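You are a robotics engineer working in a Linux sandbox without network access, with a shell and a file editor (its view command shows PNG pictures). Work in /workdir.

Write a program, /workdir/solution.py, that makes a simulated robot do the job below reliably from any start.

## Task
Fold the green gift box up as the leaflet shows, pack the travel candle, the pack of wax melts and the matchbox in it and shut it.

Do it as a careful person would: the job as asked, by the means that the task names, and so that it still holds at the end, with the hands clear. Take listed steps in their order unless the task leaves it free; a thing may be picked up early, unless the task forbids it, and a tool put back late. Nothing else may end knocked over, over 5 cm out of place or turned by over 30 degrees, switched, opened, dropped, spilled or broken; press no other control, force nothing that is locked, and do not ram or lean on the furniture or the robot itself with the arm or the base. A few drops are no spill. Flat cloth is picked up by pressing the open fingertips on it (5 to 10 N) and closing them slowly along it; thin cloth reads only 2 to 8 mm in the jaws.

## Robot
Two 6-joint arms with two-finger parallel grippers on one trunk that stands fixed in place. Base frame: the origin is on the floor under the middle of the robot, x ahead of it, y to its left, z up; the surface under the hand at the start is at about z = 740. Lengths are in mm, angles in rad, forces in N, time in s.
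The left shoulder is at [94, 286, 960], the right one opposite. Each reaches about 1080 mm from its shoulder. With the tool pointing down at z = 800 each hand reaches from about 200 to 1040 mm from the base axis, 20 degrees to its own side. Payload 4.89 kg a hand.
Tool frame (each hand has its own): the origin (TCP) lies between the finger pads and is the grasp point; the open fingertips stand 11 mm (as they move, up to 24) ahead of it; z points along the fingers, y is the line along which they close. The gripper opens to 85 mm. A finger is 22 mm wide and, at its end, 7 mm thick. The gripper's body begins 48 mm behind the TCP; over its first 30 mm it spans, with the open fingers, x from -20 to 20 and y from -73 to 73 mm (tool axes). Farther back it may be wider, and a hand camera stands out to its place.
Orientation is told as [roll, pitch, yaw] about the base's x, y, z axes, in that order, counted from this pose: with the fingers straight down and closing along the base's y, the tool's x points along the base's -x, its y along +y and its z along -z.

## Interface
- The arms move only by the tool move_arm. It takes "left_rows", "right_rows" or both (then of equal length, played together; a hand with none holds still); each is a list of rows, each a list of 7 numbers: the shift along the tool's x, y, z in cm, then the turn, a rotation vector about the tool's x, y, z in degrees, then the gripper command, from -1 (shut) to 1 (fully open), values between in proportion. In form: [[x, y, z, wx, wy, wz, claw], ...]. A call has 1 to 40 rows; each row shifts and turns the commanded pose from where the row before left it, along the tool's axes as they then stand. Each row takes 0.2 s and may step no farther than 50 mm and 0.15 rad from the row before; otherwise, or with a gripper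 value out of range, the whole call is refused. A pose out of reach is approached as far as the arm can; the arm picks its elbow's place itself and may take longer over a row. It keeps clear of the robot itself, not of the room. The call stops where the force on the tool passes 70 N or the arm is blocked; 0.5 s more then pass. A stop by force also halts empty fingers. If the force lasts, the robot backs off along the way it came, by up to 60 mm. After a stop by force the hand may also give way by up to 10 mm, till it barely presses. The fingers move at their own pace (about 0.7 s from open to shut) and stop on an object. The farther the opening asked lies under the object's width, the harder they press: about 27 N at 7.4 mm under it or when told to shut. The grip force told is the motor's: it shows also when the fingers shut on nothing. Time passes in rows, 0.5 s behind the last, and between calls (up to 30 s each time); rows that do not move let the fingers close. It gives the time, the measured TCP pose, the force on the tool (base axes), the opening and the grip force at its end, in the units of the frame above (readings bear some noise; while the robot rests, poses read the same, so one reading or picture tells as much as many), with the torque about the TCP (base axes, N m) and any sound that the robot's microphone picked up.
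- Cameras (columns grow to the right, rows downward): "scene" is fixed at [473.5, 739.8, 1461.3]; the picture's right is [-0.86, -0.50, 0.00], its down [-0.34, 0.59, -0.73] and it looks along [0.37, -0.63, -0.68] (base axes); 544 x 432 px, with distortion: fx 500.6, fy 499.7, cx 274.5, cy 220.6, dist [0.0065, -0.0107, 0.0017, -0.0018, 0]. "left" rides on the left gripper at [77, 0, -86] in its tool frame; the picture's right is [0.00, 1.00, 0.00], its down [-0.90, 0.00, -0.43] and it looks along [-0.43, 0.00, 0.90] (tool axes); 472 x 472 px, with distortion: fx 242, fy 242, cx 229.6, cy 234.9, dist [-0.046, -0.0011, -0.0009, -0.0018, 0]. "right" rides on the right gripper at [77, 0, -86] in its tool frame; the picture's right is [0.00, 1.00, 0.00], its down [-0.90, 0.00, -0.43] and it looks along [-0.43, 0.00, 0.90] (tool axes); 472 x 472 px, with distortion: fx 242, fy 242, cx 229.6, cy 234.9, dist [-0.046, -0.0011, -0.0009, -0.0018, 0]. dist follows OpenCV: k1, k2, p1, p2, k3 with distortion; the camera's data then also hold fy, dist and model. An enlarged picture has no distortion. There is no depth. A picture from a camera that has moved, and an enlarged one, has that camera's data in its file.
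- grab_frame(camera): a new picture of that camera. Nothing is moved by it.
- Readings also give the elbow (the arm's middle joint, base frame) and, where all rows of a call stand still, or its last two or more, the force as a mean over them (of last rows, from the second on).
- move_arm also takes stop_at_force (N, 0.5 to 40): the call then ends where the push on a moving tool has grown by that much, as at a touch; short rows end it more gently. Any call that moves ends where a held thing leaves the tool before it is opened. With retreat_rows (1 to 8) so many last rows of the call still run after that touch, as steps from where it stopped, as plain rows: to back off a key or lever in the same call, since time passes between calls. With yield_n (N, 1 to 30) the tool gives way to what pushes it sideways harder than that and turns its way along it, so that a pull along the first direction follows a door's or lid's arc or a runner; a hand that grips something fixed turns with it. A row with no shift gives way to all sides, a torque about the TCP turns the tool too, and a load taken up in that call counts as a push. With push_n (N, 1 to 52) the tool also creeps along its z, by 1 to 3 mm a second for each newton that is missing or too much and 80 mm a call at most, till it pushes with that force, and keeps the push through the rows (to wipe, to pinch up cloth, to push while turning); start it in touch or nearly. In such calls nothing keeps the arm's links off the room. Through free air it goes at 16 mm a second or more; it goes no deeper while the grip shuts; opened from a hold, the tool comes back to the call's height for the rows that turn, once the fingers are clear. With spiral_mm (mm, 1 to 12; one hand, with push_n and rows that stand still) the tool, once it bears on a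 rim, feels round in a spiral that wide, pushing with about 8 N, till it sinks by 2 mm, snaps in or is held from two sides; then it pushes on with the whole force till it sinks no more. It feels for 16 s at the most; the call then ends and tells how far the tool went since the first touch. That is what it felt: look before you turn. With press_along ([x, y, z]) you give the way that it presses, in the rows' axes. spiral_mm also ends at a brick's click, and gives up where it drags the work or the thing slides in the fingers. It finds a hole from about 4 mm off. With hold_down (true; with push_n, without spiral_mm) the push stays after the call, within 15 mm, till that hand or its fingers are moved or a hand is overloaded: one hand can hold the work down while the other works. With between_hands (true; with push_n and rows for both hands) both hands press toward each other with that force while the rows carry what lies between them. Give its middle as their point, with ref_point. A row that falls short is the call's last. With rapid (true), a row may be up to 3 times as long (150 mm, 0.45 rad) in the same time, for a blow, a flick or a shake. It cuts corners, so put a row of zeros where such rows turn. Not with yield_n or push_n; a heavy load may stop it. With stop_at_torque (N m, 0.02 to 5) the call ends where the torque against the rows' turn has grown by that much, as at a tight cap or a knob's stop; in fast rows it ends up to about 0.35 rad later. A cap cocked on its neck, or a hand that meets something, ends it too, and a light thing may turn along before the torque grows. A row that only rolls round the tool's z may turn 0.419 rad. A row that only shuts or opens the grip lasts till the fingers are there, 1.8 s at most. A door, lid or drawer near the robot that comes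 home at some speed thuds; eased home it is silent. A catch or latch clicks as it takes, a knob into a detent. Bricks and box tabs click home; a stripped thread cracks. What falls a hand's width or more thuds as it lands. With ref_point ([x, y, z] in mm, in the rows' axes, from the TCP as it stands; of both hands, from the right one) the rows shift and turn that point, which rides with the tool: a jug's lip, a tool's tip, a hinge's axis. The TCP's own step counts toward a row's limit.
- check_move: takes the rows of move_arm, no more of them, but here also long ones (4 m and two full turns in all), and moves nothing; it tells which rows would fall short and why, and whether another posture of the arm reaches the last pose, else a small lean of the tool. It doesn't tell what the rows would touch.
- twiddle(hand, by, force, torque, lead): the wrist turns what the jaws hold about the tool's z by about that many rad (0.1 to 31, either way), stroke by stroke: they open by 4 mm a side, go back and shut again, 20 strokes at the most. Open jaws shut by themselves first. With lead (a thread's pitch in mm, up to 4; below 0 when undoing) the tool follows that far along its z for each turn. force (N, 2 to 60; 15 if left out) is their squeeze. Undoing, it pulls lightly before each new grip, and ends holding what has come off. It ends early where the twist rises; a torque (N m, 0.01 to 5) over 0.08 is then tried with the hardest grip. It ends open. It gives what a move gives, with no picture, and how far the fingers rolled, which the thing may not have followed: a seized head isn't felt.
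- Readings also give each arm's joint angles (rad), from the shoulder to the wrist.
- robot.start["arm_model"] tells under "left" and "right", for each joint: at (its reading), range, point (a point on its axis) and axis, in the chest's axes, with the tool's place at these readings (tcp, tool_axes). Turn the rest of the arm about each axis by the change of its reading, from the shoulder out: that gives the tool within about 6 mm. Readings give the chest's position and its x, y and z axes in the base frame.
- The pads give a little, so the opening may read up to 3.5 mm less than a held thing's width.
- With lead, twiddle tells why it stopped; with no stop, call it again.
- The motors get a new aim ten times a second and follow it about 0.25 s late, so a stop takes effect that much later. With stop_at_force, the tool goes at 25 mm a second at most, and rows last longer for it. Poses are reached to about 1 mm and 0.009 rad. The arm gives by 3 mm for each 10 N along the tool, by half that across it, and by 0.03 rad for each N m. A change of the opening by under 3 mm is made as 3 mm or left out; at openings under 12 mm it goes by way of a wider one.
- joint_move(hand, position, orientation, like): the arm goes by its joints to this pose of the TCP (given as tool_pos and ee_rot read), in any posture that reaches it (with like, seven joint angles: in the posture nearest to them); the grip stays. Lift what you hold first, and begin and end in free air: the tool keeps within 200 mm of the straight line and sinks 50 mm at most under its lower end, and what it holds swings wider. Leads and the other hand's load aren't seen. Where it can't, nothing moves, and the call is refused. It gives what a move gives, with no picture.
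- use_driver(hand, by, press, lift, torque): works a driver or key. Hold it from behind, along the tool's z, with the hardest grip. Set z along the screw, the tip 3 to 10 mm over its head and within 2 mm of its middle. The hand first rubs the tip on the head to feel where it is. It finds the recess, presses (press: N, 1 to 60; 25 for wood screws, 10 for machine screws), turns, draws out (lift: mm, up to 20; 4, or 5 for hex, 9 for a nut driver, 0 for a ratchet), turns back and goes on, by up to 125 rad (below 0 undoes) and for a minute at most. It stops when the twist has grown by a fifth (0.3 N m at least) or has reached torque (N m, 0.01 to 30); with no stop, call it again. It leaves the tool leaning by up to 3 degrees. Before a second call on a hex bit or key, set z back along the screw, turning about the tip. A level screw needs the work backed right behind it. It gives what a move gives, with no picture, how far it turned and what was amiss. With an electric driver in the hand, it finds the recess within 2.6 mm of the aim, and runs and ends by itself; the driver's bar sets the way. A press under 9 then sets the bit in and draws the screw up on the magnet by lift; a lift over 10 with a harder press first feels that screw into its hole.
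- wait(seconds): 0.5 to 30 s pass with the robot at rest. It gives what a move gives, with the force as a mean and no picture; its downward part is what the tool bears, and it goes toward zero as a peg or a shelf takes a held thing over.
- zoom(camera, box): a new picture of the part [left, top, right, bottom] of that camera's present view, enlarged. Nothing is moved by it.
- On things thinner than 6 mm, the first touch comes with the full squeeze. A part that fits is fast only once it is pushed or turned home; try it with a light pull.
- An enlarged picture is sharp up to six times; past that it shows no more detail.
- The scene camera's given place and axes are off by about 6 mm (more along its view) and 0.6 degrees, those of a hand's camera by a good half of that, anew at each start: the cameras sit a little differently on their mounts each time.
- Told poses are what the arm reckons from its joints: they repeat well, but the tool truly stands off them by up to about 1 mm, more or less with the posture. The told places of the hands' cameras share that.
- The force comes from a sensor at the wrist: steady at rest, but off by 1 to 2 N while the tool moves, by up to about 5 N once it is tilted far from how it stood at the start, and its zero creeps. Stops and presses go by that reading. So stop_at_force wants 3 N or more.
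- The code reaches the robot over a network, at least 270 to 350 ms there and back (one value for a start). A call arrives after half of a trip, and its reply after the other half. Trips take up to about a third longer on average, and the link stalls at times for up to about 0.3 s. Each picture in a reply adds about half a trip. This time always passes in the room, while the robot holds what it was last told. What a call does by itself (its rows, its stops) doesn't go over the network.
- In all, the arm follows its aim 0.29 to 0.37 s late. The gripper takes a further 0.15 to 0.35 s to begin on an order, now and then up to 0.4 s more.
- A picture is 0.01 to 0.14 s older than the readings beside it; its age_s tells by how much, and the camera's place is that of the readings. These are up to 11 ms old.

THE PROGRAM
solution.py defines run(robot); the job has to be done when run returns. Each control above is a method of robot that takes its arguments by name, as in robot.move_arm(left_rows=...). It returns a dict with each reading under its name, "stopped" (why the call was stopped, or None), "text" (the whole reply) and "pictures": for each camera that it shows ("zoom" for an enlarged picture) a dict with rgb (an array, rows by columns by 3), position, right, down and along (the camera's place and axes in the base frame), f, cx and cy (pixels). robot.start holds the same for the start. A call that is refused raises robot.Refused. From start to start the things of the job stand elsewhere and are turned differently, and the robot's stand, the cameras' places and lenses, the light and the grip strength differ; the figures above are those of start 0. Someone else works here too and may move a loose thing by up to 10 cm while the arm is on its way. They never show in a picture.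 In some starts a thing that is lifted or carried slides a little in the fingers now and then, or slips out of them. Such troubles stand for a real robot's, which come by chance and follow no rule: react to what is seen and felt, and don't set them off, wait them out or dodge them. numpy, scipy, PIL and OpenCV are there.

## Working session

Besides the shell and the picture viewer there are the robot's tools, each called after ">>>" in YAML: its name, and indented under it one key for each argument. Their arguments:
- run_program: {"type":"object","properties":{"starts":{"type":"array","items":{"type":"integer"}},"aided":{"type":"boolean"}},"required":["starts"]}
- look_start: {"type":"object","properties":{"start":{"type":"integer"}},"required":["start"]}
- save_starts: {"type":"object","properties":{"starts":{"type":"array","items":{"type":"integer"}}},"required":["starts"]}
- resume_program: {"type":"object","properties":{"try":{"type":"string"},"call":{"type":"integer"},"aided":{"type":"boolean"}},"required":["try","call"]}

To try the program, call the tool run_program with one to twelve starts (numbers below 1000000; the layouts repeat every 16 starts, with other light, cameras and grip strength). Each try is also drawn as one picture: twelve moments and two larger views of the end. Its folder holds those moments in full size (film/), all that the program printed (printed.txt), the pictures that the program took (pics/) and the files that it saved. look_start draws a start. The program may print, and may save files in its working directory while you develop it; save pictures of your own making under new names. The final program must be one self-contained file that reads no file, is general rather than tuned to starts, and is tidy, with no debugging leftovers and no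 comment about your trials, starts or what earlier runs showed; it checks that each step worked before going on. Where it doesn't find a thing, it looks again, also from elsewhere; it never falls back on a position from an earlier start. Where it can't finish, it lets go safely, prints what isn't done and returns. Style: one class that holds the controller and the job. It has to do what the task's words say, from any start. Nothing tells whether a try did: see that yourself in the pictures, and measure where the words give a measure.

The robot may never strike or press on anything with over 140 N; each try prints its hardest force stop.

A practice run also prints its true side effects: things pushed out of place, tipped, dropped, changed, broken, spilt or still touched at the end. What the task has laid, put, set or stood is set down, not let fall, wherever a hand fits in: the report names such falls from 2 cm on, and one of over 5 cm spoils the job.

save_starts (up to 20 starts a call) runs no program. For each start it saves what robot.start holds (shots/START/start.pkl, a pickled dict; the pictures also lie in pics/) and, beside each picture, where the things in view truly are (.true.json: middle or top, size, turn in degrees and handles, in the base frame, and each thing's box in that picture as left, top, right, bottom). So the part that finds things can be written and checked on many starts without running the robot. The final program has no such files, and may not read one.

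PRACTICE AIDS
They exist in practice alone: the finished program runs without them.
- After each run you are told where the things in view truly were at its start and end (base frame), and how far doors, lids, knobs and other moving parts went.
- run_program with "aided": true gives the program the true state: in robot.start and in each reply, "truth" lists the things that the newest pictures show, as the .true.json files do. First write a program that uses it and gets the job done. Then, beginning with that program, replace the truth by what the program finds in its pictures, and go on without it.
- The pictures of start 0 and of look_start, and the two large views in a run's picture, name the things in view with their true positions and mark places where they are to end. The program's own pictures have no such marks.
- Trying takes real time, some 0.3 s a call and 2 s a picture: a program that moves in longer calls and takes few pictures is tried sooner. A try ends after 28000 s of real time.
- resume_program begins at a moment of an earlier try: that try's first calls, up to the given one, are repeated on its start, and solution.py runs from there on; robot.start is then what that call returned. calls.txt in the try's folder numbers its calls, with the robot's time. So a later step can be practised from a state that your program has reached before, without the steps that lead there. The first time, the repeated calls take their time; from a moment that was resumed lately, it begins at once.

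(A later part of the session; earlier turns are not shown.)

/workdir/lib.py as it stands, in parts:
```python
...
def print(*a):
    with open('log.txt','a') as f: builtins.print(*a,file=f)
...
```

```bash
cd /workdir; cat job.py
```

```text
"""Folds a roll-end gift box from its flat blank, packs three things in it and shuts it."""
import re

import cv2
import numpy as np
from scipy.spatial.transform import Rotation

HANDS = ("left", "right")
SIDE = {"left": -1, "right": 1}
OTHER = {"left": "right", "right": "left"}
TOOL_DOWN = np.diag([-1.0, 1.0, -1.0])
UP = np.array([0.0, 0.0, 1.0])

# The box, in its own frame: origin under the middle of its floor, x to the right, y towards the lid.
CARD = 1.5
HALF_X, HALF_Y, WALL = 90.7, 53.6, 60.0
EAR_X, WING_X, LID, TUCK, RIM = 88.4, 82.5, 104.5, 55.0, 4.7
LID_Y = HALF_Y + WALL
TUCK_Y = LID_Y + LID


def both_halves(half):
    return half + [(-x, y) for x, y in reversed(half)]


def strip(x0, y0, x1, y1):
    return [(x0, -y0), (x1, -y1), (x1, y1), (x0, y0)]


# The panels of the flat blank: the panel each hangs on, a point on its crease, the way it points, its outline.
EAR = [(EAR_X, 56.5), (133, 56.5), (137, 60), (137, 97.5), (113.5, 111.5), (EAR_X, 112.5)]
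PANELS = {
    "floor": (None, (0, 0), (0, 1), both_halves([(HALF_X, -HALF_Y), (HALF_X, HALF_Y)])),
    "front": ("floor", (0, -HALF_Y), (0, -1), both_halves([(EAR_X, -HALF_Y), (EAR_X, -113), (10, -113), (7, -105)])),
    "back": ("floor", (0, HALF_Y), (0, 1), both_halves([(EAR_X, HALF_Y), (EAR_X, LID_Y)])),
    "lid": ("back", (0, LID_Y), (0, 1), both_halves([(83.5, LID_Y), (83.5, TUCK_Y)])),
    "tuck": ("lid", (0, TUCK_Y), (0, 1), both_halves([(78.5, TUCK_Y), (78.5, 252), (76, 262), (68, 270.5), (57, 273.5)])),
}
for _hand, _side in SIDE.items():
    for _name, _parent, _crease, _outline in [
            ("front ear", "front", EAR_X, [(x, -y) for x, y in EAR]), ("back ear", "back", EAR_X, EAR),
            ("outer", "floor", HALF_X, strip(HALF_X, 54.5, 150.8, 54.5)),
            ("rim", _hand + " outer", 150.8, strip(150.8, 54.5, 155.5, 52)),
            ("inner", _hand + " rim", 155.5, strip(155.5, 51.5, 215, 48.5)),
            ("wing", "lid", WING_X, [(WING_X, 114.5), (95, 118), (105, 123.5), (122, 141), (135.5, 159), (135.5, 195),
                                     (WING_X, 214)])]:
        PANELS[f"{_hand} {_name}"] = _parent, (_side * _crease, 0), (_side, 0), [(_side * x, y) for x, y in _outline]


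def vec(*values):
    return np.array(values, float)


def unit(v):
    return np.asarray(v, float) / np.linalg.norm(v)


def sin(degrees):
    return np.sin(np.radians(degrees))


def cos(degrees):
    return np.cos(np.radians(degrees))


def turn(axis, degrees):
    return Rotation.from_rotvec(unit(axis) * np.radians(degrees)).as_matrix()


def rigid(position=(0, 0, 0), axes=np.eye(3)):
    pose = np.eye(4)
    pose[:3, :3], pose[:3, 3] = axes, position
    return pose


def flat(x, y, z, heading):
    return rigid((x, y, z), turn(UP, heading))


def hinge(point, axis, degrees):
    """The motion that turns space about a line."""
    axes = turn(axis, degrees)
    return rigid(np.asarray(point, float) - axes @ point, axes)


def carry(pose, points):
    return np.asarray(points, float) @ pose[:3, :3].T + pose[:3, 3]


def shifted(pose, by):
    return rigid(by) @ pose


def heading_of(pose):
    return np.degrees(np.arctan2(pose[1, 0], pose[0, 0]))


def wrap(degrees):
    return (degrees + 180) % 360 - 180


def turn_between(a, b):
    return Rotation.from_matrix(a[:3, :3].T @ b[:3, :3]).as_rotvec()


def blend(a, b, share):
    return rigid(a[:3, 3] + share * (b[:3, 3] - a[:3, 3]),
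                 a[:3, :3] @ Rotation.from_rotvec(share * turn_between(a, b)).as_matrix())


def tip_ahead(opening):
    """How far the fingertips stand ahead of the tool's origin."""
    return np.interp(opening, [0, 20, 40, 60, 85], [24, 24, 22.2, 18.6, 11])


def tool(tip, along, camera, opening=0.0, finger=None):
    """The tool pose that points along `along`, camera to the side of `camera`, with `tip` between the
    fingertips or, given `finger`, at the inner edge of the fingertip that lies on that side."""
    z = unit(along)
    x = unit(np.asarray(camera, float) - z * (z @ camera))
    y = np.cross(z, x)
    origin = np.asarray(tip, float) - tip_ahead(opening) * z
    if finger is not None:
        origin = origin - np.sign(y @ finger) * y * opening / 2
    return rigid(origin, np.column_stack([x, y, z]))


def touching(panel, spot, along, camera, opening=0.0, finger=None):
    """The tool pose whose fingertip touches the outer face of a panel at `spot` (as on the flat blank)."""
    pose = tool((0, 0, 0), along, camera, opening)
    ways = (-1, 1) if finger is None else (np.sign(pose[:3, 1] @ finger),)
    corners = carry(pose, [(x * sx, way * (opening / 2 + y), tip_ahead(opening) - z) for way in ways for sx in (-1, 1)
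                           for x, y, z in ((11, 0, 0), (11, 5.8, 0), (7, 13, 6.5))])
    inward = panel[:3, 2]
    depth = corners @ inward
    weights = np.exp((depth - depth.max()) / 2.5)
    contact = weights @ corners / weights.sum()
    contact += inward * (depth.max() - contact @ inward)
    return shifted(pose, carry(panel, (*spot, 0)) - contact)


def folded(name, angles):
    """Where a panel of the flat blank goes when the creases stand at `angles`."""
    parent, crease, (dx, dy), _ = PANELS[name]
    if parent is None:
        return np.eye(4)
    return folded(parent, angles) @ hinge((*crease, CARD / 2), (dy, -dx, 0), angles.get(name, 0.0))


class Trouble(Exception):
    """A step did not work."""


class GiftBoxJob:
    def __init__(self, robot):
        self.robot = robot
        self.now = robot.start
        self.model = robot.start["arm_model"]
        self.chest = rigid(robot.start["chest position"], np.array(robot.start["chest axes"]).T)
        self.aim = {hand: self.pose(hand) for hand in HANDS}
        self.jaw = {hand: min(85.0, self.now[hand + "_opening"]) for hand in HANDS}
        self.table_z = 740.0
        self.box = None
        self.depth = 24.0

    # ------------------------------------------------------------------ arms

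    def pose(self, hand):
        axes = Rotation.from_euler("xyz", self.now[hand + "_ee_rot"]).as_matrix() @ TOOL_DOWN
        return rigid(self.now[hand + "_tool_pos"], axes)

    def joints(self, hand):
        return np.array(self.now[hand + "_joint angles"], float)

    def force(self, hand):
        return np.array(self.now[hand + "_ft_force"], float)

    def forward(self, hand, joints):
        """The tool pose, and a point and the direction of each joint's axis."""
        model = self.model[hand]
        motion, points, axes = self.chest, [], []
        for point, axis, change in zip(model["point"], model["axis"], joints - model["at"]):
            points.append(carry(motion, point))
            axes.append(motion[:3, :3] @ axis)
            if any(axis):
                spin = cv2.Rodrigues(unit(axis) * change)[0]
                motion = motion @ rigid(point - spin @ point, spin)
        return motion @ rigid(model["tcp"], np.array(model["tool_axes"]).T), np.array(points), np.array(axes)

    def inverse(self, hand, pose, seed=None):
        """Joint angles for a pose, in the arm's usual posture or next to `seed`; None if it is out of reach."""
        model = self.model[hand]
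        low, high = np.array(model["range"]).T
        joints = np.array(model["at"] if seed is None else seed, float)
        if seed is None:
            away = pose[:3, 3] - 200 * pose[:3, 2] - carry(self.chest, model["point"][0])
            joints[:6] = SIDE[hand] * np.arctan2(away[1], away[0]) - 0.2, 0.5, 0, 1.6, 2.1, 1.57
            at, _, axes = self.forward(hand, joints)
            roll = np.arctan2(np.cross(at[:3, 0], pose[:3, 0]) @ axes[6],
                              at[:3, 0] @ pose[:3, 0] - (pose[:3, 0] @ axes[6]) * (at[:3, 0] @ axes[6]))
            joints[6] += roll
        for _ in range(40):
            at, points, axes = self.forward(hand, joints)
            miss = np.r_[pose[:3, 3] - at[:3, 3], 300 * cv2.Rodrigues(pose[:3, :3] @ at[:3, :3].T)[0].ravel()]
            if np.linalg.norm(miss) < 0.5:
                if seed is None:
                    joints[6] = np.radians(wrap(np.degrees(joints[6])))
                inside = (joints >= low - 1e-3) & (joints <= high + 1e-3)
                return joints if inside.all() and joints[3] > 0.2 else None
            rates = np.vstack([np.cross(axes, at[:3, 3] - points).T, 300 * axes.T])
            step = rates.T @ np.linalg.solve(rates @ rates.T + 25 * np.eye(6), miss)
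            joints = joints + step * min(1.0, 0.4 / np.abs(step).max())
            joints[3] = max(joints[3], 0.05)
        return None

    def bulk(self, hand, joints):
        """Balls that enclose the arm and the hand's body: rows of x, y, z and radius."""
        pose, points, axes = self.forward(hand, joints)
        across = unit(points[4] - points[5])
        wrist, inner_elbow = carry(pose, (0, 0, -242)), points[3] + 131 * across
        links = [(points[1], points[3], 60, 6), (points[3], inner_elbow, 62, 3), (inner_elbow, points[4], 46, 9),
                 (points[4] + 15 * across, points[5], 44, 4), (points[5], wrist, 44, 3),
                 (carry(pose, (0, 0, -275)), carry(pose, (0, 0, -95)), 42, 6),
                 (carry(pose, (0, -50, -60)), carry(pose, (0, 50, -60)), 22, 4),
                 (carry(pose, (-38, 0, -102)), carry(pose, (78, 0, -100)), 24, 3)]
        return np.vstack([np.linspace([*a, radius], [*b, radius], count) for a, b, radius, count in links])

    # ------------------------------------------------------------------ moving

    def move(self, paths, step=30.0, twist=0.12, free=False, **options):
        """Plays paths, {hand: [pose or (pose, opening), ...]}, together. A pose of None stands still for a row.
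        Returns why the robot stopped early, or None."""
        paths = {hand: [p if isinstance(p, tuple) else (p, None) for p in path] for hand, path in paths.items()}
        rows = {hand: [(self.aim[hand], self.jaw[hand])] for hand in paths}
        for index in range(max(map(len, paths.values()))):
            legs, count = {}, 1
            for hand, path in paths.items():
                start, jaw = rows[hand][-1]
                goal, opening = path[index] if index < len(path) else (None, None)
                goal = start if goal is None else goal
                legs[hand] = start, goal, jaw, jaw if opening is None else opening
                need = max(np.linalg.norm(goal[:3, 3] - start[:3, 3]) / step,
                           np.linalg.norm(turn_between(start, goal)) / twist)
                count = max(count, int(np.ceil(need - 1e-6)))
            for hand, (start, goal, jaw, opening) in legs.items():
                rows[hand] += [(blend(start, goal, k / count), jaw + (opening - jaw) * k / count)
                               for k in range(1, count + 1)]
        for first in range(0, len(next(iter(rows.values()))) - 1, 40):
            stopped = self.send({hand: part[first:first + 41] for hand, part in rows.items()}, options)
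            if stopped:
                return stopped
        if free:
            for hand in paths:
                at = self.pose(hand)
                far = np.linalg.norm(at[:3, 3] - self.aim[hand][:3, 3]) > 1.6
                self.aim[hand] = blend(self.aim[hand], at, 1.0 if far else 0.3)
        return None

    def send(self, rows, options):
        arguments = {}
        for hand, part in rows.items():
            arguments[hand + "_rows"] = [
                [*map(float, a[:3, :3].T @ (b[:3, 3] - a[:3, 3]) / 10), *map(float, np.degrees(turn_between(a, b))),
                 float(np.clip(opening / 42.5 - 1, -1, 1))] for (a, _), (b, opening) in zip(part, part[1:])]
        self.now = self.robot.move_arm(**arguments, **options)
        stopped = self.now["stopped"]
        for hand, part in rows.items():
            self.aim[hand], self.jaw[hand] = part[-1]
            if stopped:
                row = re.search(r"row (\d+)", stopped)
                row = min(int(row.group(1)), len(part) - 1) if row else 1
                a, b = part[row - 1][0], part[row][0]
                line, at = b[:3, 3] - a[:3, 3], self.pose(hand)
                share = (at[:3, 3] - a[:3, 3]) @ line / max(line @ line, 1e-9)
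                on_line = "row's line" in stopped and line @ line > 0.01
                self.aim[hand] = rigid(a[:3, 3] + share * line, a[:3, :3]) if on_line else at
                self.jaw[hand] = part[row][1]
            elif hand + " hand out of reach" in self.now["text"]:
                self.aim[hand] = self.pose(hand)
            elif "push_n" in options:
                self.aim[hand] = rigid(self.pose(hand)[:3, 3] - 5 * UP, self.aim[hand][:3, :3])
        return stopped

    def go(self, hand, *path, **options):
        return self.move({hand: list(path)}, **options)

    def set_jaw(self, hand, opening):
        self.go(hand, (None, opening), None, None)

    def lift(self, hand, by, **options):
        return self.go(hand, shifted(self.aim[hand], by * UP if np.isscalar(by) else by), **options)

    def travel(self, hand, goal, opening=None, height=190.0):
        """Goes up to `height` over the table, across by the joints, and down to the goal."""
        def raised(pose):
            for rise in np.arange(max(0.0, self.table_z + height - pose[2, 3]), 0, -20):
                if self.inverse(hand, shifted(pose, UP * rise)) is not None:
                    return shifted(pose, UP * rise)
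            return pose
        path = [raised(self.aim[hand])]
        start, end = self.inverse(hand, path[0], self.joints(hand)), self.inverse(hand, raised(goal))
        if end is None:
            raise Trouble(f"the {hand} hand cannot reach {raised(goal)[:3, 3].round()}")
        start = self.joints(hand) if start is None else start
        count = int(np.abs(end - start).max() / 0.3) + 1
        for k in range(1, count):
            path.append((raised(self.forward(hand, start + (end - start) * k / count)[0]), opening))
        self.go(hand, *path, (raised(goal), opening), goal, step=48, twist=0.14, free=True)

    def press(self, hand, newtons, *path, **options):
        """Presses down on what lies under the fingertips, along a path if one is given."""
        down = self.aim[hand][:3, :3].T @ -UP
        return self.go(hand, *(path or [None] * 3), push_n=newtons, press_along=down.tolist(), **options)

    def let_go(self, hand, by=30.0):
        self.lift(hand, by, free=True)

    def wait(self, seconds):
        self.now = self.robot.wait(seconds=seconds)

    def hold(self, hand, spot, lean, newtons=22.0, opening=0.0, camera=(0, -1, 0)):
        """Pins the card to the table at `spot` of the box, the hand leaning towards `lean`."""
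        pose = self.box @ tool((*spot, 7), -UP - vec(*lean, 0), camera, opening)
        self.travel(hand, shifted(pose, 40 * UP), opening)
        self.go(hand, pose)
        self.press(hand, newtons, hold_down=True)

    # ------------------------------------------------------------------ folding

    def drag(self, hand, goal):
        """Slides the flat blank to `goal` under two open fingertips."""
        spot = tool((0, 50, 6), -UP, (0, 1, 0), 85)
        self.travel(hand, self.box @ spot, 85)
        self.press(hand, 8)
        start = self.aim[hand]
        self.press(hand, 8, goal @ np.linalg.inv(self.box) @ start, step=8, twist=0.04)
        self.box = goal

    def front_grip(self, hand, angle=90.0, tipped=0.0):
        """The pose of a hand that holds the front wall at `angle`, with the floor `tipped` about its back crease."""
        side = SIDE[hand]
        grip = tool((35 * side, -HALF_Y - self.depth, CARD / 2), (-side * sin(25), cos(25), 0), (side, 0, 0))
        return hinge((0, HALF_Y, CARD / 2), (-1, 0, 0), tipped) @ folded("front", {"front": angle}) @ grip

    @staticmethod
    def ear_grip(hand, angle):
        """The pose of a hand that holds the back wall at `angle` by its ear."""
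        side, name = SIDE[hand], hand + " back ear"
        grip = tool((side * (EAR_X + 22), HALF_Y + 26, CARD / 2), (-side * sin(24), -cos(24), 0), (side, 0, 0))
        return folded(name, {"back": angle, name: 90}) @ grip

    @staticmethod
    def wall_grip(hand):
        """The pose of a hand that holds the finished side wall."""
        return tool((SIDE[hand] * (HALF_X - RIM / 2), -12, 26), (0, sin(22), -cos(22)), (0, -1, 0))

    @staticmethod
    def ear_path(hand, wall):
        """Fingertip poses that sweep an ear round, by the ear's angle."""
        side, way = SIDE[hand], {"front": -1, "back": 1}[wall]
        name, path = f"{hand} {wall} ear", {}
        for angle in range(-35, 161, 15):
            if wall == "back":
                stand, lean = 60, np.interp(angle, [0, 60, 110], [0.1, -0.15, -0.47])
                out = np.interp(angle, [0, 90, 130], [1.15, 1.3, 0.85])
            else:
                stand, lean, out = 90, np.interp(angle, [0, 160], [0.2, -0.1]), 0.45
            panel = folded(name, {wall: stand, name: angle})
            pose = touching(panel, (side * (EAR_X + 36), way * (HALF_Y + 26)), (-side * out, -way * lean, -1), (side, 0, 0))
            path[angle] = shifted(pose, UP * max(0.0, 17 - carry(pose, (0, 0, 24))[2]))
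        return path

    @staticmethod
    def side_wall_path(hand):
        """Poses that push the outer side wall up from where the tilt has left it."""
        side, path = SIDE[hand], []
        for outer, curl, spot in [(12, 0, 262), (12, 0, 200), (30, 3, 200), (45, 12, 195), (55, 12, 170), (65, 0, 140),
                                  (80, 0, 134), (91, 0, 134)]:
            angles = {hand + " outer": outer, hand + " rim": curl, hand + " inner": curl}
            panel = folded(hand + (" inner" if spot > 155 else " outer"), angles)
            path.append(touching(panel, (side * spot, 0), (-side * sin(48), 0, -cos(48)), (0, -1, 0)))
        path[0][2, 3] = path[1][2, 3]
        return path

    @staticmethod
    def roll_path(hand):
        """Poses and openings: one finger rolls the inner wall over while the other backs the outer wall."""
        side, path = SIDE[hand], []
        for outer, curl in [(42, 0), (56, 2), (70, 12), (82, 22), (88, 30)] + [(90, c) for c in (38, 45, 52, 59, 66, 72)]:
            angles = {hand + " outer": outer, hand + " rim": curl, hand + " inner": curl}
            tip = carry(folded(hand + " inner", angles), (side * np.interp(curl, [45, 60], [199, 204]), -4, 0))
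            tilt = np.interp(curl, [45, 72], [48, 0])
            opening = (HALF_X + CARD / 2 - side * tip[0]) / cos(tilt)
            opening = max(opening, 58) if curl < 45 else opening
            path.append((tool(tip, (-side * sin(tilt), 0, -cos(tilt)), (0, -1, 0), opening, (-side, 0, 1)), opening))
        for opening in (28, 21, 14, 6):
            path.append((tool((side * (HALF_X + CARD / 2), -4, tip[2]), -UP, (0, -1, 0), opening, (side, 0, 0)), opening))
        return path

    @staticmethod
    def wing_path(hand):
        """Fingertip poses that sweep a wing of the upright lid round, by the wing's angle."""
        side, name, path = SIDE[hand], hand + " wing", {}
        for angle in range(-30, 136, 15):
            panel = folded(name, {"back": 87, name: angle})
            lean = np.interp(angle, [0, 60, 120], [0.4, -0.1, -0.7])
            path[angle] = touching(panel, (side * (WING_X + 42), LID_Y + 48), (-side * 1.2, -lean, -1), (side, 0, 0))
        return path

    @staticmethod
    def tuck_fork(hand, lid, tuck):
        """The pose of jaws that straddle the tuck flap."""
        grip = tool((SIDE[hand] * 45, TUCK_Y + 20, CARD / 2), (0, -1, 0), (SIDE[hand], 0, 0))
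        return folded("tuck", {"back": 87, "lid": lid, "tuck": tuck}) @ grip

    @staticmethod
    def knee_pinch(hand, lid, tuck):
        """Pose and opening with one fingertip on the lid and the other on the tuck flap."""
        angles = {"back": 90, "lid": lid, "tuck": tuck}
        on_lid = carry(folded("lid", angles), (SIDE[hand] * 35, TUCK_Y - 28, 0))
        on_tuck = carry(folded("tuck", angles), (SIDE[hand] * 35, TUCK_Y + 36, 0))
        across = on_tuck - on_lid
        opening = np.linalg.norm(across)
        return tool((on_lid + on_tuck) / 2, np.cross((1, 0, 0), across), (SIDE[hand], 0, 0), opening), opening
```

```bash
cd /workdir; cat stages.py; cat dev.py; cat solution.py
```

```text
from dev import *
def back(pose,d): return pose@rigid((0,0,-d))
def st_walls(j):
    j.box=j.true_box(); j.peek()
    edge=589
    goal=flat(edge-12+HALF_Y,100,740,-95)
    j.drag('left',goal); j.let_go('left',60); j.travel('left',j.box@tool((-30,-200,120),(0,.5,-1),(-1,0,0))); j.peek(); j.box=j.true_box()
    g='left'; h='right'
    G=lambda a,b=0,up=0:shifted(j.box@j.front_grip(g,a,b),UP*up)
    j.hold(h,(50,165),(.8,0),12)
    j.travel(g,back(G(30),70),70); j.go(g,G(30)); j.set_jaw(g,0); j.peek()
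    j.let_go(h,20)
    j.go(g,G(40),G(50,0,1))
    j.box=flat(550,125,740,-90); j.go(g,G(50,0,2),step=15)
    j.mark('gripped')
def st_back(j):
    g='left'; h='right'
    G=lambda a,b=0,up=0:shifted(j.box@j.front_grip(g,a,b),UP*up)
    pose=j.box@tool((62,255,7),-UP-vec(.8,.3,0),(0,-1,0))
    j.go(h,shifted(pose,20*UP),pose); j.press(h,20,hold_down=True)
    j.go(g,*[G(50-55*b/140,b,1+sin(b)) for b in range(10,141,10)],step=15)
    j.wait(20); log(j.spy.state(True))
    j.go(g,*[G(50-55*b/140,b,3) for b in range(130,79,-10)],step=15)
    j.let_go(h,15); j.lift(h,vec(0,-200,60))
    j.box=flat(670,110,740,-90); j.go(g,G(10,80,4),step=12)
    j.go(g,*[G(90-b,b,3*sin(b)) for b in range(70,-1,-10)],step=15); j.peek()
    z0=j.aim[g][2,3]; j.go(g,G(90,0,-8),stop_at_force=4,step=1)
    log('touch',j.pose(g)[2,3]-z0,j.aim[g][2,3]-z0,j.force(g),j.true_box()[:3,3],j.spy.truth['green gift box'])
    j.depth+=max(-4,j.pose(g)[2,3]-z0+.3)
    j.go(g,G(90),None); j.mark('walls')
    j.go(g,*[G(a) for a in (98,106,114,122,130,136,142)],step=15); log(j.spy.state(True),j.force(g)); j.peek(); j.wait(20)
    j.go(g,*[G(a) for a in range(138,89,-8)],step=15); j.peek(); j.mark('front')
def st_ears(j,hand):
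    for wall in ('back','front'):
        P={a:j.box@p for a,p in j.ear_path(hand,wall).items()}
        if wall=='back': j.travel(hand,shifted(P[-35],j.box[:3,:3]@vec(SIDE[hand]*70,0,40)),0)
        else: j.go(hand,shifted(P[-35],70*UP))
        j.go(hand,*P.values(),step=12); j.wait(12)
        j.go(hand,*[P[a] for a in (145,130,115,100,85,70)],step=15); j.go(hand,shifted(P[70],j.box[:3,:3]@vec(SIDE[hand]*50,0,60)))
        j.peek((SIDE[hand]*70,0,40),110)
def st_swap(j,to):
    fr=OTHER[to]; G=j.box@j.front_grip(to)
    j.travel(to,back(G,70),30,height=150); j.go(to,G,step=20); j.set_jaw(to,0); j.set_jaw(fr,30); j.go(fr,back(j.aim[fr],70))
def st_tilt(j,hand,grip=None):
    g=OTHER[hand]; s=SIDE[hand]; B=j.box[:3,:3]; grip=j.front_grip(g) if grip is None else grip
    j.travel(hand,j.box@tool((s*380,0,170),(-s*.8,0,-1),(0,-1,0)),0)
    T=lambda t:shifted(j.box@hinge((s*HALF_X,0,0),(0,s,0),t)@grip,UP*1.0)
    j.go(g,*[T(t) for t in range(0,56,11)],step=15); j.wait(6); j.go(g,*[T(t) for t in range(44,0,-11)],j.box@grip,step=15)
    P=[j.box@p for p in j.side_wall_path(hand)]
    j.go(hand,shifted(P[0],3*UP)); j.go(hand,shifted(P[1],3*UP),*P[2:],step=12); j.wait(8)
    R=[(j.box@p,o) for p,o in j.roll_path(hand)]
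    j.go(hand,P[-2],shifted(P[-3],B@vec(s*15,0,0)),(R[0][0],0),step=15); j.set_jaw(hand,R[0][1])
def st_eargrip(j,g):
    j.set_jaw(g,30); j.go(g,back(j.aim[g],70)); j.peek(); B=j.spy.truth['B']['now']; B=B if B>5 else 62
    E=lambda a:j.box@j.ear_grip(g,a)
    j.go(g,back(E(B),90),E(B),step=20); j.set_jaw(g,0)
    j.go(g,*[E(a) for a in np.linspace(B,88,6)],None,None,step=8); j.peek()
def st_roll(j,hand):
    s=SIDE[hand]
    R=[(j.box@p,o) for p,o in j.roll_path(hand)]
    for a,b in ((1,7),(7,11),(11,12),(12,13),(13,14),(14,15)): (j.go(hand,*R[a:b],None,None,step=8,twist=.07) and j.go(hand,R[b-1],None,None,step=8,twist=.07)); j.now['text'].count('click') and log('CLICK')
    j.set_jaw(hand,0); log(repr(j.now['text'][-300:]))
ITEMS={'travel candle':(56,26,(18,12),(33,5),0),'pack of wax melts':(40,18,(-26,4),(-33,0),0),'matchbox':(36,17,(-1,-14),None,-8)}
LEAN=turn((1,0,0),10)
def shove_path(width,high,place,push):
    s=np.sign(push[0]); op=width+7
    return [(tool((place[0]-s*(width/2+3.5*(k==0))+push[0]*f,place[1]+push[1]*f,1.5+high-11+2*f),LEAN@vec(s*sin(t),0,-cos(t)),(0,-1,0),op,(-s,0,0)),op) for k,(f,t) in enumerate(((0,0),(0,10),(.25,19),(.5,26),(.75,32),(1,36)))]
def st_pack(j,name,hand):
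    width,high,place,push,off=ITEMS[name]; t=j.spy.truth[name]; c=vec(*t['centre']); 
    yaw=t['yaw'] if 'candle' not in name else 180
    d=vec(cos(yaw),sin(yaw),0); d=d if d[0]<0 else -d
    P=tool((*(c-off*d)[:2],740+high-11),-UP*cos(10)-d*sin(10),d,width)
    j.travel(hand,shifted(P,50*UP),width+22,height=250); j.go(hand,P); j.set_jaw(hand,width-4)
    Q=j.box@tool((*place,1.5+high-11),LEAN@-UP,(0,-1,0),width); F=j.box[:3,1]
    j.travel(hand,shifted(Q,90*UP-(place[1]+35)*F),height=250); j.go(hand,shifted(Q,60*UP-max(0,place[1])*F),shifted(Q,8*UP)); j.go(hand,shifted(Q,-2*UP),stop_at_force=3,step=1.5); j.go(hand,Q)
    j.set_jaw(hand,width+(7 if push else 5))
    if push: j.go(hand,*[(j.box@p,o) for p,o in shove_path(width,high,place,push)],step=6,twist=.08); j.go(hand,shifted(j.aim[hand],j.box[:3,:3]@vec(-np.sign(push[0])*5,0,0)))
    j.go(hand,back(j.aim[hand],110))
def st_hold(j,hand):
    W=j.box@j.wall_grip(hand)@rigid((0,0,-12)); j.travel(hand,back(W,70),30,height=200); j.go(hand,W); j.set_jaw(hand,0)
def st_unhold(j,hand):
    j.set_jaw(hand,24); j.go(hand,back(j.aim[hand],70))
def st_wing(j,hand):
    P={a:j.box@p for a,p in j.wing_path(hand).items()}; B=j.box[:3,:3]
    j.travel(hand,shifted(P[-30],B@vec(SIDE[hand]*70,0,40)),0,height=200)
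    j.go(hand,*[p for a,p in P.items() if a<=135],step=12); j.wait(8)
    j.go(hand,*[P[a] for a in (120,105,90,75,60,45)],step=15); j.go(hand,shifted(P[45],B@vec(SIDE[hand]*70,-60,60)))
def st_tuck(j,hand):
    F=lambda l,t:j.box@j.tuck_fork(hand,l,t)
    j.travel(hand,back(F(1,0),50),50,height=250); j.go(hand,F(1,0)); j.set_jaw(hand,4.5)
    for l,t in ((-5,30),(-14,60),(-26,85),(-40,103)): j.go(hand,F(l,t),step=12,twist=.08)
    j.peek((0,60,120),150); j.wait(8)
    j.go(hand,F(-25,80),F(-5,62),F(12,55),step=12,twist=.08); j.set_jaw(hand,25); j.go(hand,back(j.aim[hand],50)); j.peek((0,60,120),150)
def st_close(j,hand):
    g=OTHER[hand]; s=SIDE[g]
    st_unhold(j,g); j.set_jaw(g,0); p=j.box@tool((s*(91.45+6*cos(25)),-12,61.7-6*sin(25)),(-s*sin(25),0,-cos(25)),(s,0,0))
    j.go(g,shifted(p,45*UP),shifted(p,5*UP)); j.go(g,shifted(p,-5*UP),stop_at_force=4,step=2); j.press(g,18,hold_down=True); log('rim',j.pose(g)[:3,3]-p[:3,3])
    K=lambda l,t:(lambda p,o:(j.box@p,o))(*j.knee_pinch(hand,l,t))
    A=lambda l,lean,o,at=28:(j.box@tool(carry(folded('lid',{'back':90,'lid':l}),(SIDE[hand]*35,TUCK_Y-at,0)),(0,-sin(lean),-cos(lean)),(SIDE[hand],0,0),o,(0,1,0)),o)
    j.go(hand,shifted(j.aim[hand],70*UP),(shifted(A(-15,0,85,15)[0],80*UP),85))
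    j.go(hand,*[A(l,max(0,l/2),85,15+max(0,l)/3) for l in range(-15,36,10)],K(45,53),step=12); j.peek((0,0,100),130); j.mark('knee')
    for t in (68,83,98,112): j.go(hand,K(45,t),None,None,step=4,twist=.04); log('  ',t,j.spy.state(True))
    j.peek((0,0,100),130)
    j.go(hand,K(55,112),K(60,111),K(64,110),step=6); j.peek((0,0,80),130)
    j.go(hand,A(64,-22,45),A(65,-10,55),A(67,5,60),step=5,twist=.06) and j.go(hand,A(67,5,60),step=5,twist=.06)
    j.go(hand,A(78,12,60),A(85,12,60),A(90,12,60),None,None,step=5); j.peek((0,0,50),130)
    j.lift(hand,60); j.let_go(g,30); j.lift(hand,vec(-100,-SIDE[hand]*250,30)); j.wait(10); j.peek((0,0,50),130)
import builtins, pickle, sys, os
from job import *
np.set_printoptions(precision=1, suppress=True, linewidth=200)
def log(*a):
    with open('log.txt', 'a') as f: builtins.print(*a, file=f)
SHORT={'front wall':'F','back wall':'B','lid':'LID','tuck flap':'TUCK'}
for s in ('left','right'):
    for n,k in (('front ear','fe'),('back ear','be'),('outer wall','o'),('wall top','t'),('inner wall','i'),('lid wing','w')): SHORT[f'{s} {n}']=s[0].upper()+k
class Spy:
    """wraps the robot: logs calls, keeps the truth"""
    def __init__(s, robot):
        s._r = robot; s.Refused = robot.Refused; s.start = dict(robot.start); s.truth = {}; s.n = 0; s.shown = {}; s.job = None
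        base = pickle.load(open('/workdir/shots/%d/start.pkl' % int(os.environ.get('START', 0)), 'rb')) if 'arm_model' not in s.start or 'left_tool_pos' not in s.start else {}
        for k, v in base.items(): s.start.setdefault(k, v)
        s.take(robot.start)
    def take(s, r):
        s.fresh = set()
        for t in r.get('truth') or []:
            n = t['name'].replace('green gift box ', ''); n = SHORT.get(n, n); s.truth[n] = t; s.fresh.add(n)
    def state(s, everything=False):
        out = []
        for n in sorted(s.fresh):
            t = s.truth[n]
            if 'now' in t:
                if abs(t['now']-s.shown.get(n, 0)) > 1.5 or (everything and abs(t['now']) > 1): out.append(f"{n}={t['now']:.0f}"); s.shown[n] = t['now']
            elif 'centre' in t:
                v = np.array([*t['centre'], t['yaw'], t.get('tilt', 0)])
                if np.abs(v-s.shown.get(n, 1e9)).max() > 1.5: out.append(f"{n.split()[-1]}@"+','.join(f'{x:.0f}' for x in v)); s.shown[n] = v
        return ' '.join(out)
    def __getattr__(s, name):
        f = getattr(s._r, name)
        def call(**kw):
            r = f(**kw); s.n += 1; s.take(r)
            fr = sys._getframe(1); names = []
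            while fr and len(names) < 12: names.append(fr.f_code.co_name); fr = fr.f_back
            who = [n for n in names if n not in ('send', 'move', 'go', 'call', '<lambda>', '<dictcomp>', '<listcomp>', '<module>')][:2]
            msg = f"[{s.n}] {'<'.join(who)}"
            for h in HANDS:
                if h+'_rows' in kw:
                    F = np.array(r[h+'_ft_force']); msg += f' {h[0].upper()}'
                    if np.linalg.norm(F) > 4: msg += f' F={F}'
                    if r[h+'_grasp_force'] > 3 and r[h+'_opening'] > .2: msg += f" o={r[h+'_opening']}"
            if r.get('stopped'): msg += ' STOP '+r['stopped'][8:70]
            extra = [l for l in r['text'].split('\n') if not l.startswith(('left_', 'right_', 'clock', 'chest', 'left joints', 'right joints', 'stopped', 'stops so'))]
            if extra and name in ('move_arm', 'wait'): msg += ' !'+' / '.join(extra)[:160]
            st = s.state()
            if st or len(msg.split()) > 4 or getattr(s, 'loud', False): log(msg, st)
            return r
        return call
class Dev(GiftBoxJob):
    def mark(s, name):
        d = {k: v for k, v in s.__dict__.items() if k not in ('robot', 'spy', 'cam')}
        d['now'] = {k: v for k, v in s.now.items() if k != 'pictures'}
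        pickle.dump((d, s.spy.n, s.spy.truth), open(f'mark_{name}.pkl', 'wb')); log('MARK', name, 'call', s.spy.n)
    def __init__(s, robot, resume=None):
        super().__init__(Spy(robot)); s.spy = s.robot; s.cam = None
        if resume:
            import glob
            t, name = resume.split(':')
            d, n, T = pickle.load(open(glob.glob(f'/workdir/runs/{t}_*/mark_{name}.pkl')[0], 'rb')); s.__dict__.update(d); s.spy.n = n; s.spy.truth = T
            if type(robot).__name__ == 'Fake':
                robot.cmd = dict(s.aim); robot.q = {h: s.joints(h) for h in HANDS}; robot.op = dict(s.jaw); robot.n = n
            return
        for h in HANDS:
            if s.now[h+'_grasp_force'] > 5: s.jaw[h] = 0.
    def true_box(s):
        if getattr(s.spy._r, '__class__').__name__ == 'Fake' and s.box is not None: return s.box
        T = s.spy.truth; b = T['green gift box']; c = np.array(b['centre']); yaw = b['yaw']
        return flat(c[0], c[1], s.table_z, yaw)
    def peek(s, at=None, half=170, cam='scene'):
        if cam == 'scene':
            if s.cam is None: s.cam = s.robot.grab_frame(camera='scene')['pictures']['scene']
            c = s.cam
        else: c = s.robot.grab_frame(camera=cam)['pictures'][cam]
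        at = carry(s.box, vec(0, 20, 50) if at is None else at)
        d = at-c['position']; z = d@c['along']
        u = c['cx']+c['f']*(d@c['right'])/z; v = c['cy']+c['f']*(d@c['down'])/z; w = half*c['f']/z
        H, W = c['rgb'].shape[:2]
        s.robot.zoom(camera=cam, box=[int(max(0, u-w)), int(max(0, v-w*H/W)), int(min(W, u+w)), int(min(H, v+w*H/W))])
        if s.spy.state(True): log('   state', s.spy.state(True))
    def send(s, rows, options):
        r = super().send(rows, options)
        for h, part in rows.items():
            e = s.pose(h)[:3, 3]-s.aim[h][:3, 3]; a = np.degrees(np.linalg.norm(turn_between(s.pose(h), s.aim[h])))
            if np.linalg.norm(e) > 3 or a > 1.5: log(f'    {h} off by {e} {a:.1f}deg')
        return r
import sys; sys.path.insert(0,'/workdir')
from stages import *
def run(robot):
    j=Dev(robot,resume='026:tuck'); st_close(j,'left')
```

```bash
cd /workdir; cat fake.py geo.py lg sheet; ls runs; cat runs/027*/log.txt; cat runs/027*/printed.txt | head -20; ls runs/027*/ runs/027*/pics | head -60
```

```text
"""kinematic dry run:  python3 fake.py [start] [try call]"""
import sys, os, pickle, json
from job import *
np.set_printoptions(precision=1, suppress=True, linewidth=200)
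class Fake:
    class Refused(Exception): pass
    fake = True
    def __init__(s, n, state=None):
        s.start = pickle.load(open(f'/workdir/shots/{n}/start.pkl', 'rb'))
        T = {}
        for c in ('scene', 'left', 'right'):
            for t in json.load(open(f'/workdir/shots/{n}/pics/000_{c}.true.json'))['things']: T[t['name']] = t
        s.start['truth'] = list(T.values())
        if state: s.start.update(state)
        s.k = GiftBoxJob(s); s.cmd = {h: s.k.pose(h) for h in HANDS}; s.q = {h: s.k.joints(h) for h in HANDS}; s.op = dict(s.k.jaw); s.n = 0; s.t = 0
        s.edge = {8: (unit((1,-1,0)), 283), 13: (unit((1,-1,0)), 594), 14: (unit((1,-1,0)), 566)}.get(n, (vec(1,0,0), 585))
    def reply(s, text=''):
        s.n += 1; s.t += .9
        r = dict(s.start, stopped=None, text=text, truth=[])
        for h in HANDS:
            r[h+'_tool_pos'] = s.cmd[h][:3, 3].tolist(); r[h+'_ee_rot'] = Rotation.from_matrix(s.cmd[h][:3, :3]@TOOL_DOWN).as_euler('xyz').tolist()
            r[h+'_joint angles'] = s.q[h].tolist(); r[h+'_opening'] = s.op[h]
        return r
    def move_arm(s, **kw):
        rows = {h: kw[h+'_rows'] for h in HANDS if h+'_rows' in kw}; bad = {}
        for i in range(len(next(iter(rows.values())))):
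            s.t += .2
            for h, R in rows.items():
                r = np.array(R[i]); assert np.linalg.norm(r[:3]) <= 5.0 and np.linalg.norm(r[3:6]) <= 8.59, r
                s.cmd[h] = s.cmd[h]@rigid(r[:3]*10, Rotation.from_rotvec(np.radians(r[3:6])).as_matrix()); s.op[h] = (r[6]+1)*42.5
                q = s.k.inverse(h, s.cmd[h], s.q[h])
                if q is None: bad.setdefault(h+' unreachable', (i, s.cmd[h][:3, 3].round(), s.q[h].round(2))); continue
                if np.abs(q-s.q[h]).max() > .6: bad.setdefault(h+' jump', (i, s.q[h].round(1), q.round(1)))
                s.q[h] = q
            B = {h: s.k.bulk(h, s.q[h]) for h in HANDS}
            for h in rows:
                b = B[h]; out = np.maximum(0, s.edge[1]-b[:, :3]@s.edge[0]); c = np.hypot(out, np.maximum(0, b[:, 2]-740))-b[:, 3]
                if c.min() < min(8, bad.get(h+' table', (9,))[0]): bad[h+' table'] = (round(c.min()), i, int(c.argmin()))
                b = b[9:]; c = np.hypot(np.maximum(0, b[:, 0]-175), np.maximum(0, b[:, 2]-798))-b[:, 3]
                if c.min() < min(8, bad.get(h+' beam', (9,))[0]): bad[h+' beam'] = (round(c.min()), i, int(c.argmin())+9)
            d = np.linalg.norm(B['left'][:, None, :3]-B['right'][None, :, :3], axis=2)-B['left'][:, None, 3]-B['right'][None, :, 3]
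            if d.min() < min(15, bad.get('arms', (99,))[0]): bad['arms'] = (round(d.min()), i, *map(int, np.unravel_index(d.argmin(), d.shape)))
        if 'push_n' in kw:
            for h in rows: s.cmd[h][2, 3] = s.cmd[h][2, 3]
        if bad:
            fr = sys._getframe(1); names = []
            while fr: names.append(f'{fr.f_code.co_name}:{fr.f_lineno}'); fr = fr.f_back
            print(s.n+1, [n for n in names if n.split(':')[0] not in ('call', 'send', 'move', 'go', '<module>')][:3], bad)
        r = s.reply()
        if 'push_n' in kw:
            for h in rows: s.cmd[h][2, 3] -= 5
        return r
    def wait(s, seconds): return s.reply()
    def grab_frame(s, camera): return dict(s.reply(), pictures=s.start['pictures'])
    def zoom(s, camera, box): return dict(s.reply(), pictures={'zoom': s.start['pictures'][camera]})
if __name__ == '__main__':
    import runpy
    n = int(sys.argv[1]) if len(sys.argv) > 1 else 0
    os.chdir('/tmp'); open('log.txt', 'w')
    f = Fake(n); runpy.run_path('/workdir/solution.py')['run'](f); print('dry run done', f.n, 'calls', round(f.t), 's')
"""dev: clearance of the hand model to the panels"""
from job import *
np.set_printoptions(precision=1, suppress=True, linewidth=200)
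def samples(name, step=2.5):
    o = np.array(PANELS[name][3], 'f4'); lo, hi = o.min(0), o.max(0)
    P = [(x, y) for x in np.arange(lo[0], hi[0], step*2) for y in np.arange(lo[1], hi[1], step*2) if cv2.pointPolygonTest(o, (float(x), float(y)), False) >= 0]
    for a, b in zip(o, np.roll(o, -1, 0)): P += list(np.linspace(a, b, int(np.linalg.norm(a-b)/step)+2))
    P = np.array(P); return np.c_[P, np.full(len(P), CARD/2)]
S = {n: samples(n) for n in PANELS}
def boxd(P, lo, hi):
    d = np.maximum(np.array(lo)-P, P-np.array(hi)); return np.linalg.norm(np.maximum(d, 0), axis=1)+np.minimum(d.max(1), 0)
def hand_dist(pose, op, P):
    Q = carry(np.linalg.inv(pose), P); t = tip_ahead(op); h = op/2; A = Q.copy(); A[:, 1] = np.abs(A[:, 1])
    parts = {'pad': boxd(A, (-11, h, t-37.5), (11, h+5.8, t)), 'backing': boxd(A, (-7, h+5, t-42), (7, h+13, t-6.5))}
    a, b = vec(h+13, t-46), vec(57+op*.14, -66); L = b-a; s = np.clip((A[:, 1:]-a)@L/(L@L), 0, 1)
    dl = np.linalg.norm(A[:, 1:]-a-s[:, None]*L, axis=1)-7; dx = np.abs(A[:, 0])-19
    parts['link'] = np.hypot(np.maximum(dl, 0), np.maximum(dx, 0))+np.minimum(np.maximum(dl, dx), 0)
    parts['palm'] = boxd(A, (-20, -50, -90), (20, 45, -48))
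    r = np.hypot(Q[:, 0], Q[:, 1])-40; dz = np.maximum(Q[:, 2]+83, -315-Q[:, 2]); parts['body'] = np.hypot(np.maximum(r, 0), np.maximum(dz, 0))+np.minimum(np.maximum(r, dz), 0)
    parts['cam'] = boxd(Q, (30, -13, -117), (97, 13, -83)); parts['block'] = boxd(Q, (-55, -17, -120), (-30, 17, -83))
    k = min(parts, key=lambda k: parts[k].min()); return parts[k].min(), k
TABLE = np.array([(x, y, 0) for x in range(-400, 401, 5) for y in range(-400, 401, 5)], float)
def report(tag, pose, op, angles, near=8, skip=(), frame=np.eye(4)):
    out = []
    for n in PANELS:
        if n in skip: continue
        d, k = hand_dist(pose, op, carry(frame@folded(n, angles), S[n]))
        if d < near: out.append(f'{n}:{k} {d:.0f}')
    d, k = hand_dist(pose, op, TABLE)
    if d < near: out.append(f'table:{k} {d:.0f}')
    print(tag, ' | '.join(out))
#!/bin/bash
d=$(ls -d /workdir/runs/* | tail -1); cat $d/log.txt | grep -v "off by \[ *-*0\. *-*0\. *5\.\]" | tail -${1:-200} | cut -c1-${2:-190}
#!/usr/bin/env python3
import sys,glob,cv2,numpy as np
d=sorted(glob.glob('/workdir/runs/*'))[-1]
n=int(sys.argv[1]) if len(sys.argv)>1 else 4; kind=sys.argv[2] if len(sys.argv)>2 else 'zoom'
f=sorted(glob.glob(d+f'/pics/*{kind}.png'))[-n:]
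w=2 if n<=4 else 3
S=(500,400) if n<=4 else (400,320)
ims=[cv2.putText(cv2.resize(cv2.imread(x),S),x.split('/')[-1][:3],(4,20),0,.7,(0,255,255),2) for x in f]
while len(ims)%w: ims.append(ims[0]*0)
cv2.imwrite('/tmp/a.png',np.vstack([np.hstack(ims[i:i+w]) for i in range(0,len(ims),w)]))
002_start0
003_start0
004_start0
005_start0
006_start0
007_start0
008_start0
009_start0
010_start0
011_start0
012_start0
013_start0
014_start0
015_start0
016_start0
017_start0
018_start0
019_start0
020_start0
021_start0
022_start0
023_start0
024_start0
025_start0
026_start0
027_start0
[196] set_jaw<st_unhold R B=90 F=87 Lw=84 Rbe=90 Rfe=90 Ri=85 Ro=90 Rt=95 Rw=83 TUCK=53 box@672,108,741,-90,0 matchbox@667,108,750,180,0 melts@680,167,751,171,0 candle@687,57,755,-40,0
[197] st_unhold<st_close R Lt=86
[198] set_jaw<st_close R 
[199] st_close<run R 
[200] st_close<run R STOP in row 5 (right hand): the force on the tool changed by as muc 
[201] press<st_close R F=[-5.6 -2.3 17.6] 
    right off by [0. 0. 5.] 0.7deg
rim [-0.1 -0.3 -1.2]
[202] st_close<run L 
[203] st_close<run L F=[ 0.3  2.1 18.6] o=74.1 !heard: click, click F=89 LID=28 Lt=97 Rw=87 TUCK=54 box@670,109,741,-88,0 matchbox@664,109,750,-178,0 melts@677,167,751,172,0 candle@685,58,755,-37,0
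    left off by [1.2 0.5 9. ] 1.9deg
[204] peek<st_close 
[205] peek<st_close 
   state F=89 LID=28 Lt=97 Lw=84 Rbe=90 Rfe=90 Ri=84 Ro=90 Rt=96 Rw=87 TUCK=54
MARK knee call 205
[206] st_close<run L F=[ 2.9  2.6 15.3] o=70.3 TUCK=66
    left off by [1.  0.8 7.5] 2.2deg
   68 F=89 LID=28 Lt=97 Lw=84 Rbe=90 Rfe=90 Ri=84 Ro=90 Rt=96 Rw=87 TUCK=66
[207] st_close<run L F=[ 4.4  1.9 12.7] o=66.9 TUCK=77
    left off by [1.3 0.6 6.5] 1.9deg
   83 F=89 LID=28 Lt=97 Lw=85 Rbe=90 Rfe=90 Ri=84 Ro=90 Rt=96 Rw=87 TUCK=77
[208] st_close<run L F=[4.5 3.1 8.9] o=62.3 TUCK=87
    left off by [1.4 0.7 4.9] 1.7deg
   98 F=89 LID=29 Lt=97 Lw=85 Rbe=90 Rfe=90 Ri=84 Ro=90 Rt=96 Rw=87 TUCK=87
[209] st_close<run L F=[4.6 3.5 6.4] o=58.1 TUCK=98
    left off by [1.6 0.8 3.7] 1.6deg
   112 F=89 LID=29 Lt=97 Lw=85 Rbe=90 Rfe=90 Ri=84 Ro=90 Rt=96 Rw=87 TUCK=98
[210] peek<st_close 
   state F=89 LID=29 Lt=97 Lw=85 Rbe=90 Rfe=90 Ri=84 Ro=90 Rt=96 Rw=87 TUCK=98
[211] st_close<run L F=[-3.4  3.1 13.5] o=58.5 LID=48 Lw=88
    left off by [-0.5  0.2  6.2] 1.6deg
[212] peek<st_close 
   state F=89 LID=48 Lt=97 Lw=88 Rbe=90 Rfe=90 Ri=84 Ro=90 Rt=96 Rw=89 TUCK=96
[213] st_close<run L F=[-8.   5.  14.3] o=79.0 LID=62 TUCK=29 melts@680,168,751,171,0
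    left off by [-1.2  1.1  5.7] 1.4deg
[214] st_close<run L STOP in row 4 (left hand): the held thing left the tool; the comman LID=85 Lfe=90 TUCK=-18 box@686,105,741,-97,0 matchbox@682,106,750,173,0 melts@707,160,751,164,0 candle@695,52,755,-46,0
[215] peek<st_close 
   state F=89 LID=85 Lfe=90 Lt=96 Rbe=91 Rfe=91 Ri=84 Ro=90 Rt=95 Rw=89 TUCK=-18
[216] lift<st_close L LID=55 TUCK=-2
[217] lift<let_go R Rfe=90
    right off by [-0.3 -0.5 -5.4] 0.4deg
[218] lift<st_close L LID=49 TUCK=2
[219] wait<st_close 
[220] peek<st_close 
   state B=90 F=89 LID=49 Lw=88 Rbe=90 Rfe=90 Ri=84 Ro=90 Rt=95 Rw=88 TUCK=2
runs/027_start0/:
calls.txt
film
film.png
log.txt
mark_knee.pkl
pics
printed.txt
solution.py

runs/027_start0/pics:
245_zoom.json
245_zoom.png
254_scene.json
254_scene.png
255_zoom.json
255_zoom.png
260_zoom.json
260_zoom.png
262_zoom.json
262_zoom.png
265_zoom.json
265_zoom.png
271_zoom.json
271_zoom.png
```

```bash
cd /workdir; python3 - <<'E'
import json,glob
d=json.load(open(glob.glob('shots/0/pics/*scene*.true.json')[0]))
for t in (d if isinstance(d,list) else d['things']): print(t)
E
```

```text
{'name': 'green gift box', 'centre': [723.0, 197.0, 741.0], 'size': [181.0, 107.0, 2.0], 'yaw': -80.0, 'tilt': 0, 'foot_top_z': [740.0, 742.0], 'box': [262, 246, 349, 334]}
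{'name': 'travel candle', 'centre': [932.0, 410.0, 753.0], 'size': [56.0, 56.0, 26.0], 'yaw': -36.0, 'tilt': 0, 'foot_top_z': [740.0, 766.0], 'box': [124, 300, 160, 335]}
{'name': 'green gift box inside', 'top': [727.0, 198.0, 742.0], 'size': [142.0, 81.0], 'yaw': -80.0}
{'name': 'pack of wax melts', 'centre': [807.0, -87.0, 749.0], 'size': [72.0, 40.0, 18.0], 'yaw': -152.0, 'tilt': 0, 'foot_top_z': [740.0, 758.0], 'box': [317, 177, 350, 195]}
{'name': 'matchbox', 'centre': [899.0, -40.0, 748.0], 'size': [56.0, 36.0, 17.0], 'yaw': -161.0, 'tilt': 0, 'foot_top_z': [740.0, 757.0], 'box': [274, 174, 301, 193]}
{'name': 'green gift box left front ear', 'centre': [624.0, 293.0, 741.0], 'handles': [[624.0, 312.0, 741.0]], 'moves': 'turns', 'axis': [0.99, 0.17, 0.0], 'pivot': [625.0, 270.0, 741.0], 'now': -0.0, 'shut_open': [90.0, 0.0], 'box': [315, 334, 355, 366]}
{'name': 'green gift box left inner wall', 'centre': [692.0, 379.0, 741.0], 'handles': [[688.0, 401.0, 741.0]], 'moves': 'turns', 'axis': [0.99, 0.17, 0.0], 'pivot': [697.0, 350.0, 741.0], 'now': 0.0, 'shut_open': [90.0, 0.0], 'box': [237, 346, 309, 398]}
{'name': 'green gift box left wall top', 'centre': [697.0, 348.0, 741.0], 'moves': 'turns', 'axis': [0.99, 0.17, 0.0], 'pivot': [698.0, 346.0, 741.0], 'now': 0.0, 'shut_open': [90.0, 0.0], 'box': [250, 344, 310, 366]}
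{'name': 'green gift box left outer wall', 'centre': [703.0, 316.0, 741.0], 'moves': 'turns', 'axis': [0.99, 0.17, 0.0], 'pivot': [708.0, 286.0, 741.0], 'now': -0.0, 'shut_open': [90.0, 0.0], 'box': [249, 316, 322, 365]}
{'name': 'green gift box front wall', 'centre': [641.0, 183.0, 741.0], 'moves': 'turns', 'axis': [-0.17, 0.99, 0.0], 'pivot': [670.0, 188.0, 741.0], 'now': 0.0, 'shut_open': [90.0, 0.0], 'box': [322, 261, 376, 345]}
{'name': 'green gift box right inner wall', 'centre': [754.0, 14.0, 741.0], 'handles': [[758.0, -7.0, 741.0]], 'moves': 'turns', 'axis': [-0.99, -0.17, 0.0], 'pivot': [749.0, 44.0, 741.0], 'now': 0.0, 'shut_open': [90.0, 0.0], 'box': [308, 208, 361, 238]}
{'name': 'green gift box left back ear', 'centre': [785.0, 321.0, 741.0], 'handles': [[778.0, 338.0, 741.0]], 'moves': 'turns', 'axis': [0.99, 0.17, 0.0], 'pivot': [791.0, 298.0, 741.0], 'now': 0.0, 'shut_open': [90.0, 0.0], 'box': [228, 306, 262, 337]}
{'name': 'green gift box right front ear', 'centre': [661.0, 73.0, 741.0], 'handles': [[668.0, 56.0, 741.0]], 'moves': 'turns', 'axis': [-0.99, -0.17, 0.0], 'pivot': [655.0, 96.0, 741.0], 'now': -0.0, 'shut_open': [90.0, 0.0], 'box': [350, 245, 368, 265]}
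{'name': 'green gift box right wall top', 'centre': [749.0, 46.0, 741.0], 'moves': 'turns', 'axis': [-0.99, -0.17, 0.0], 'pivot': [749.0, 48.0, 741.0], 'now': 0.0, 'shut_open': [90.0, 0.0], 'box': [307, 225, 355, 239]}
{'name': 'green gift box right outer wall', 'centre': [743.0, 78.0, 741.0], 'moves': 'turns', 'axis': [-0.99, -0.17, 0.0], 'pivot': [738.0, 107.0, 741.0], 'now': -0.0, 'shut_open': [90.0, 0.0], 'box': [297, 226, 357, 260]}
{'name': 'green gift box back wall', 'centre': [805.0, 211.0, 741.0], 'moves': 'turns', 'axis': [0.17, -0.99, 0.0], 'pivot': [776.0, 206.0, 741.0], 'now': -0.0, 'shut_open': [90.0, 0.0], 'box': [232, 239, 296, 315]}
```

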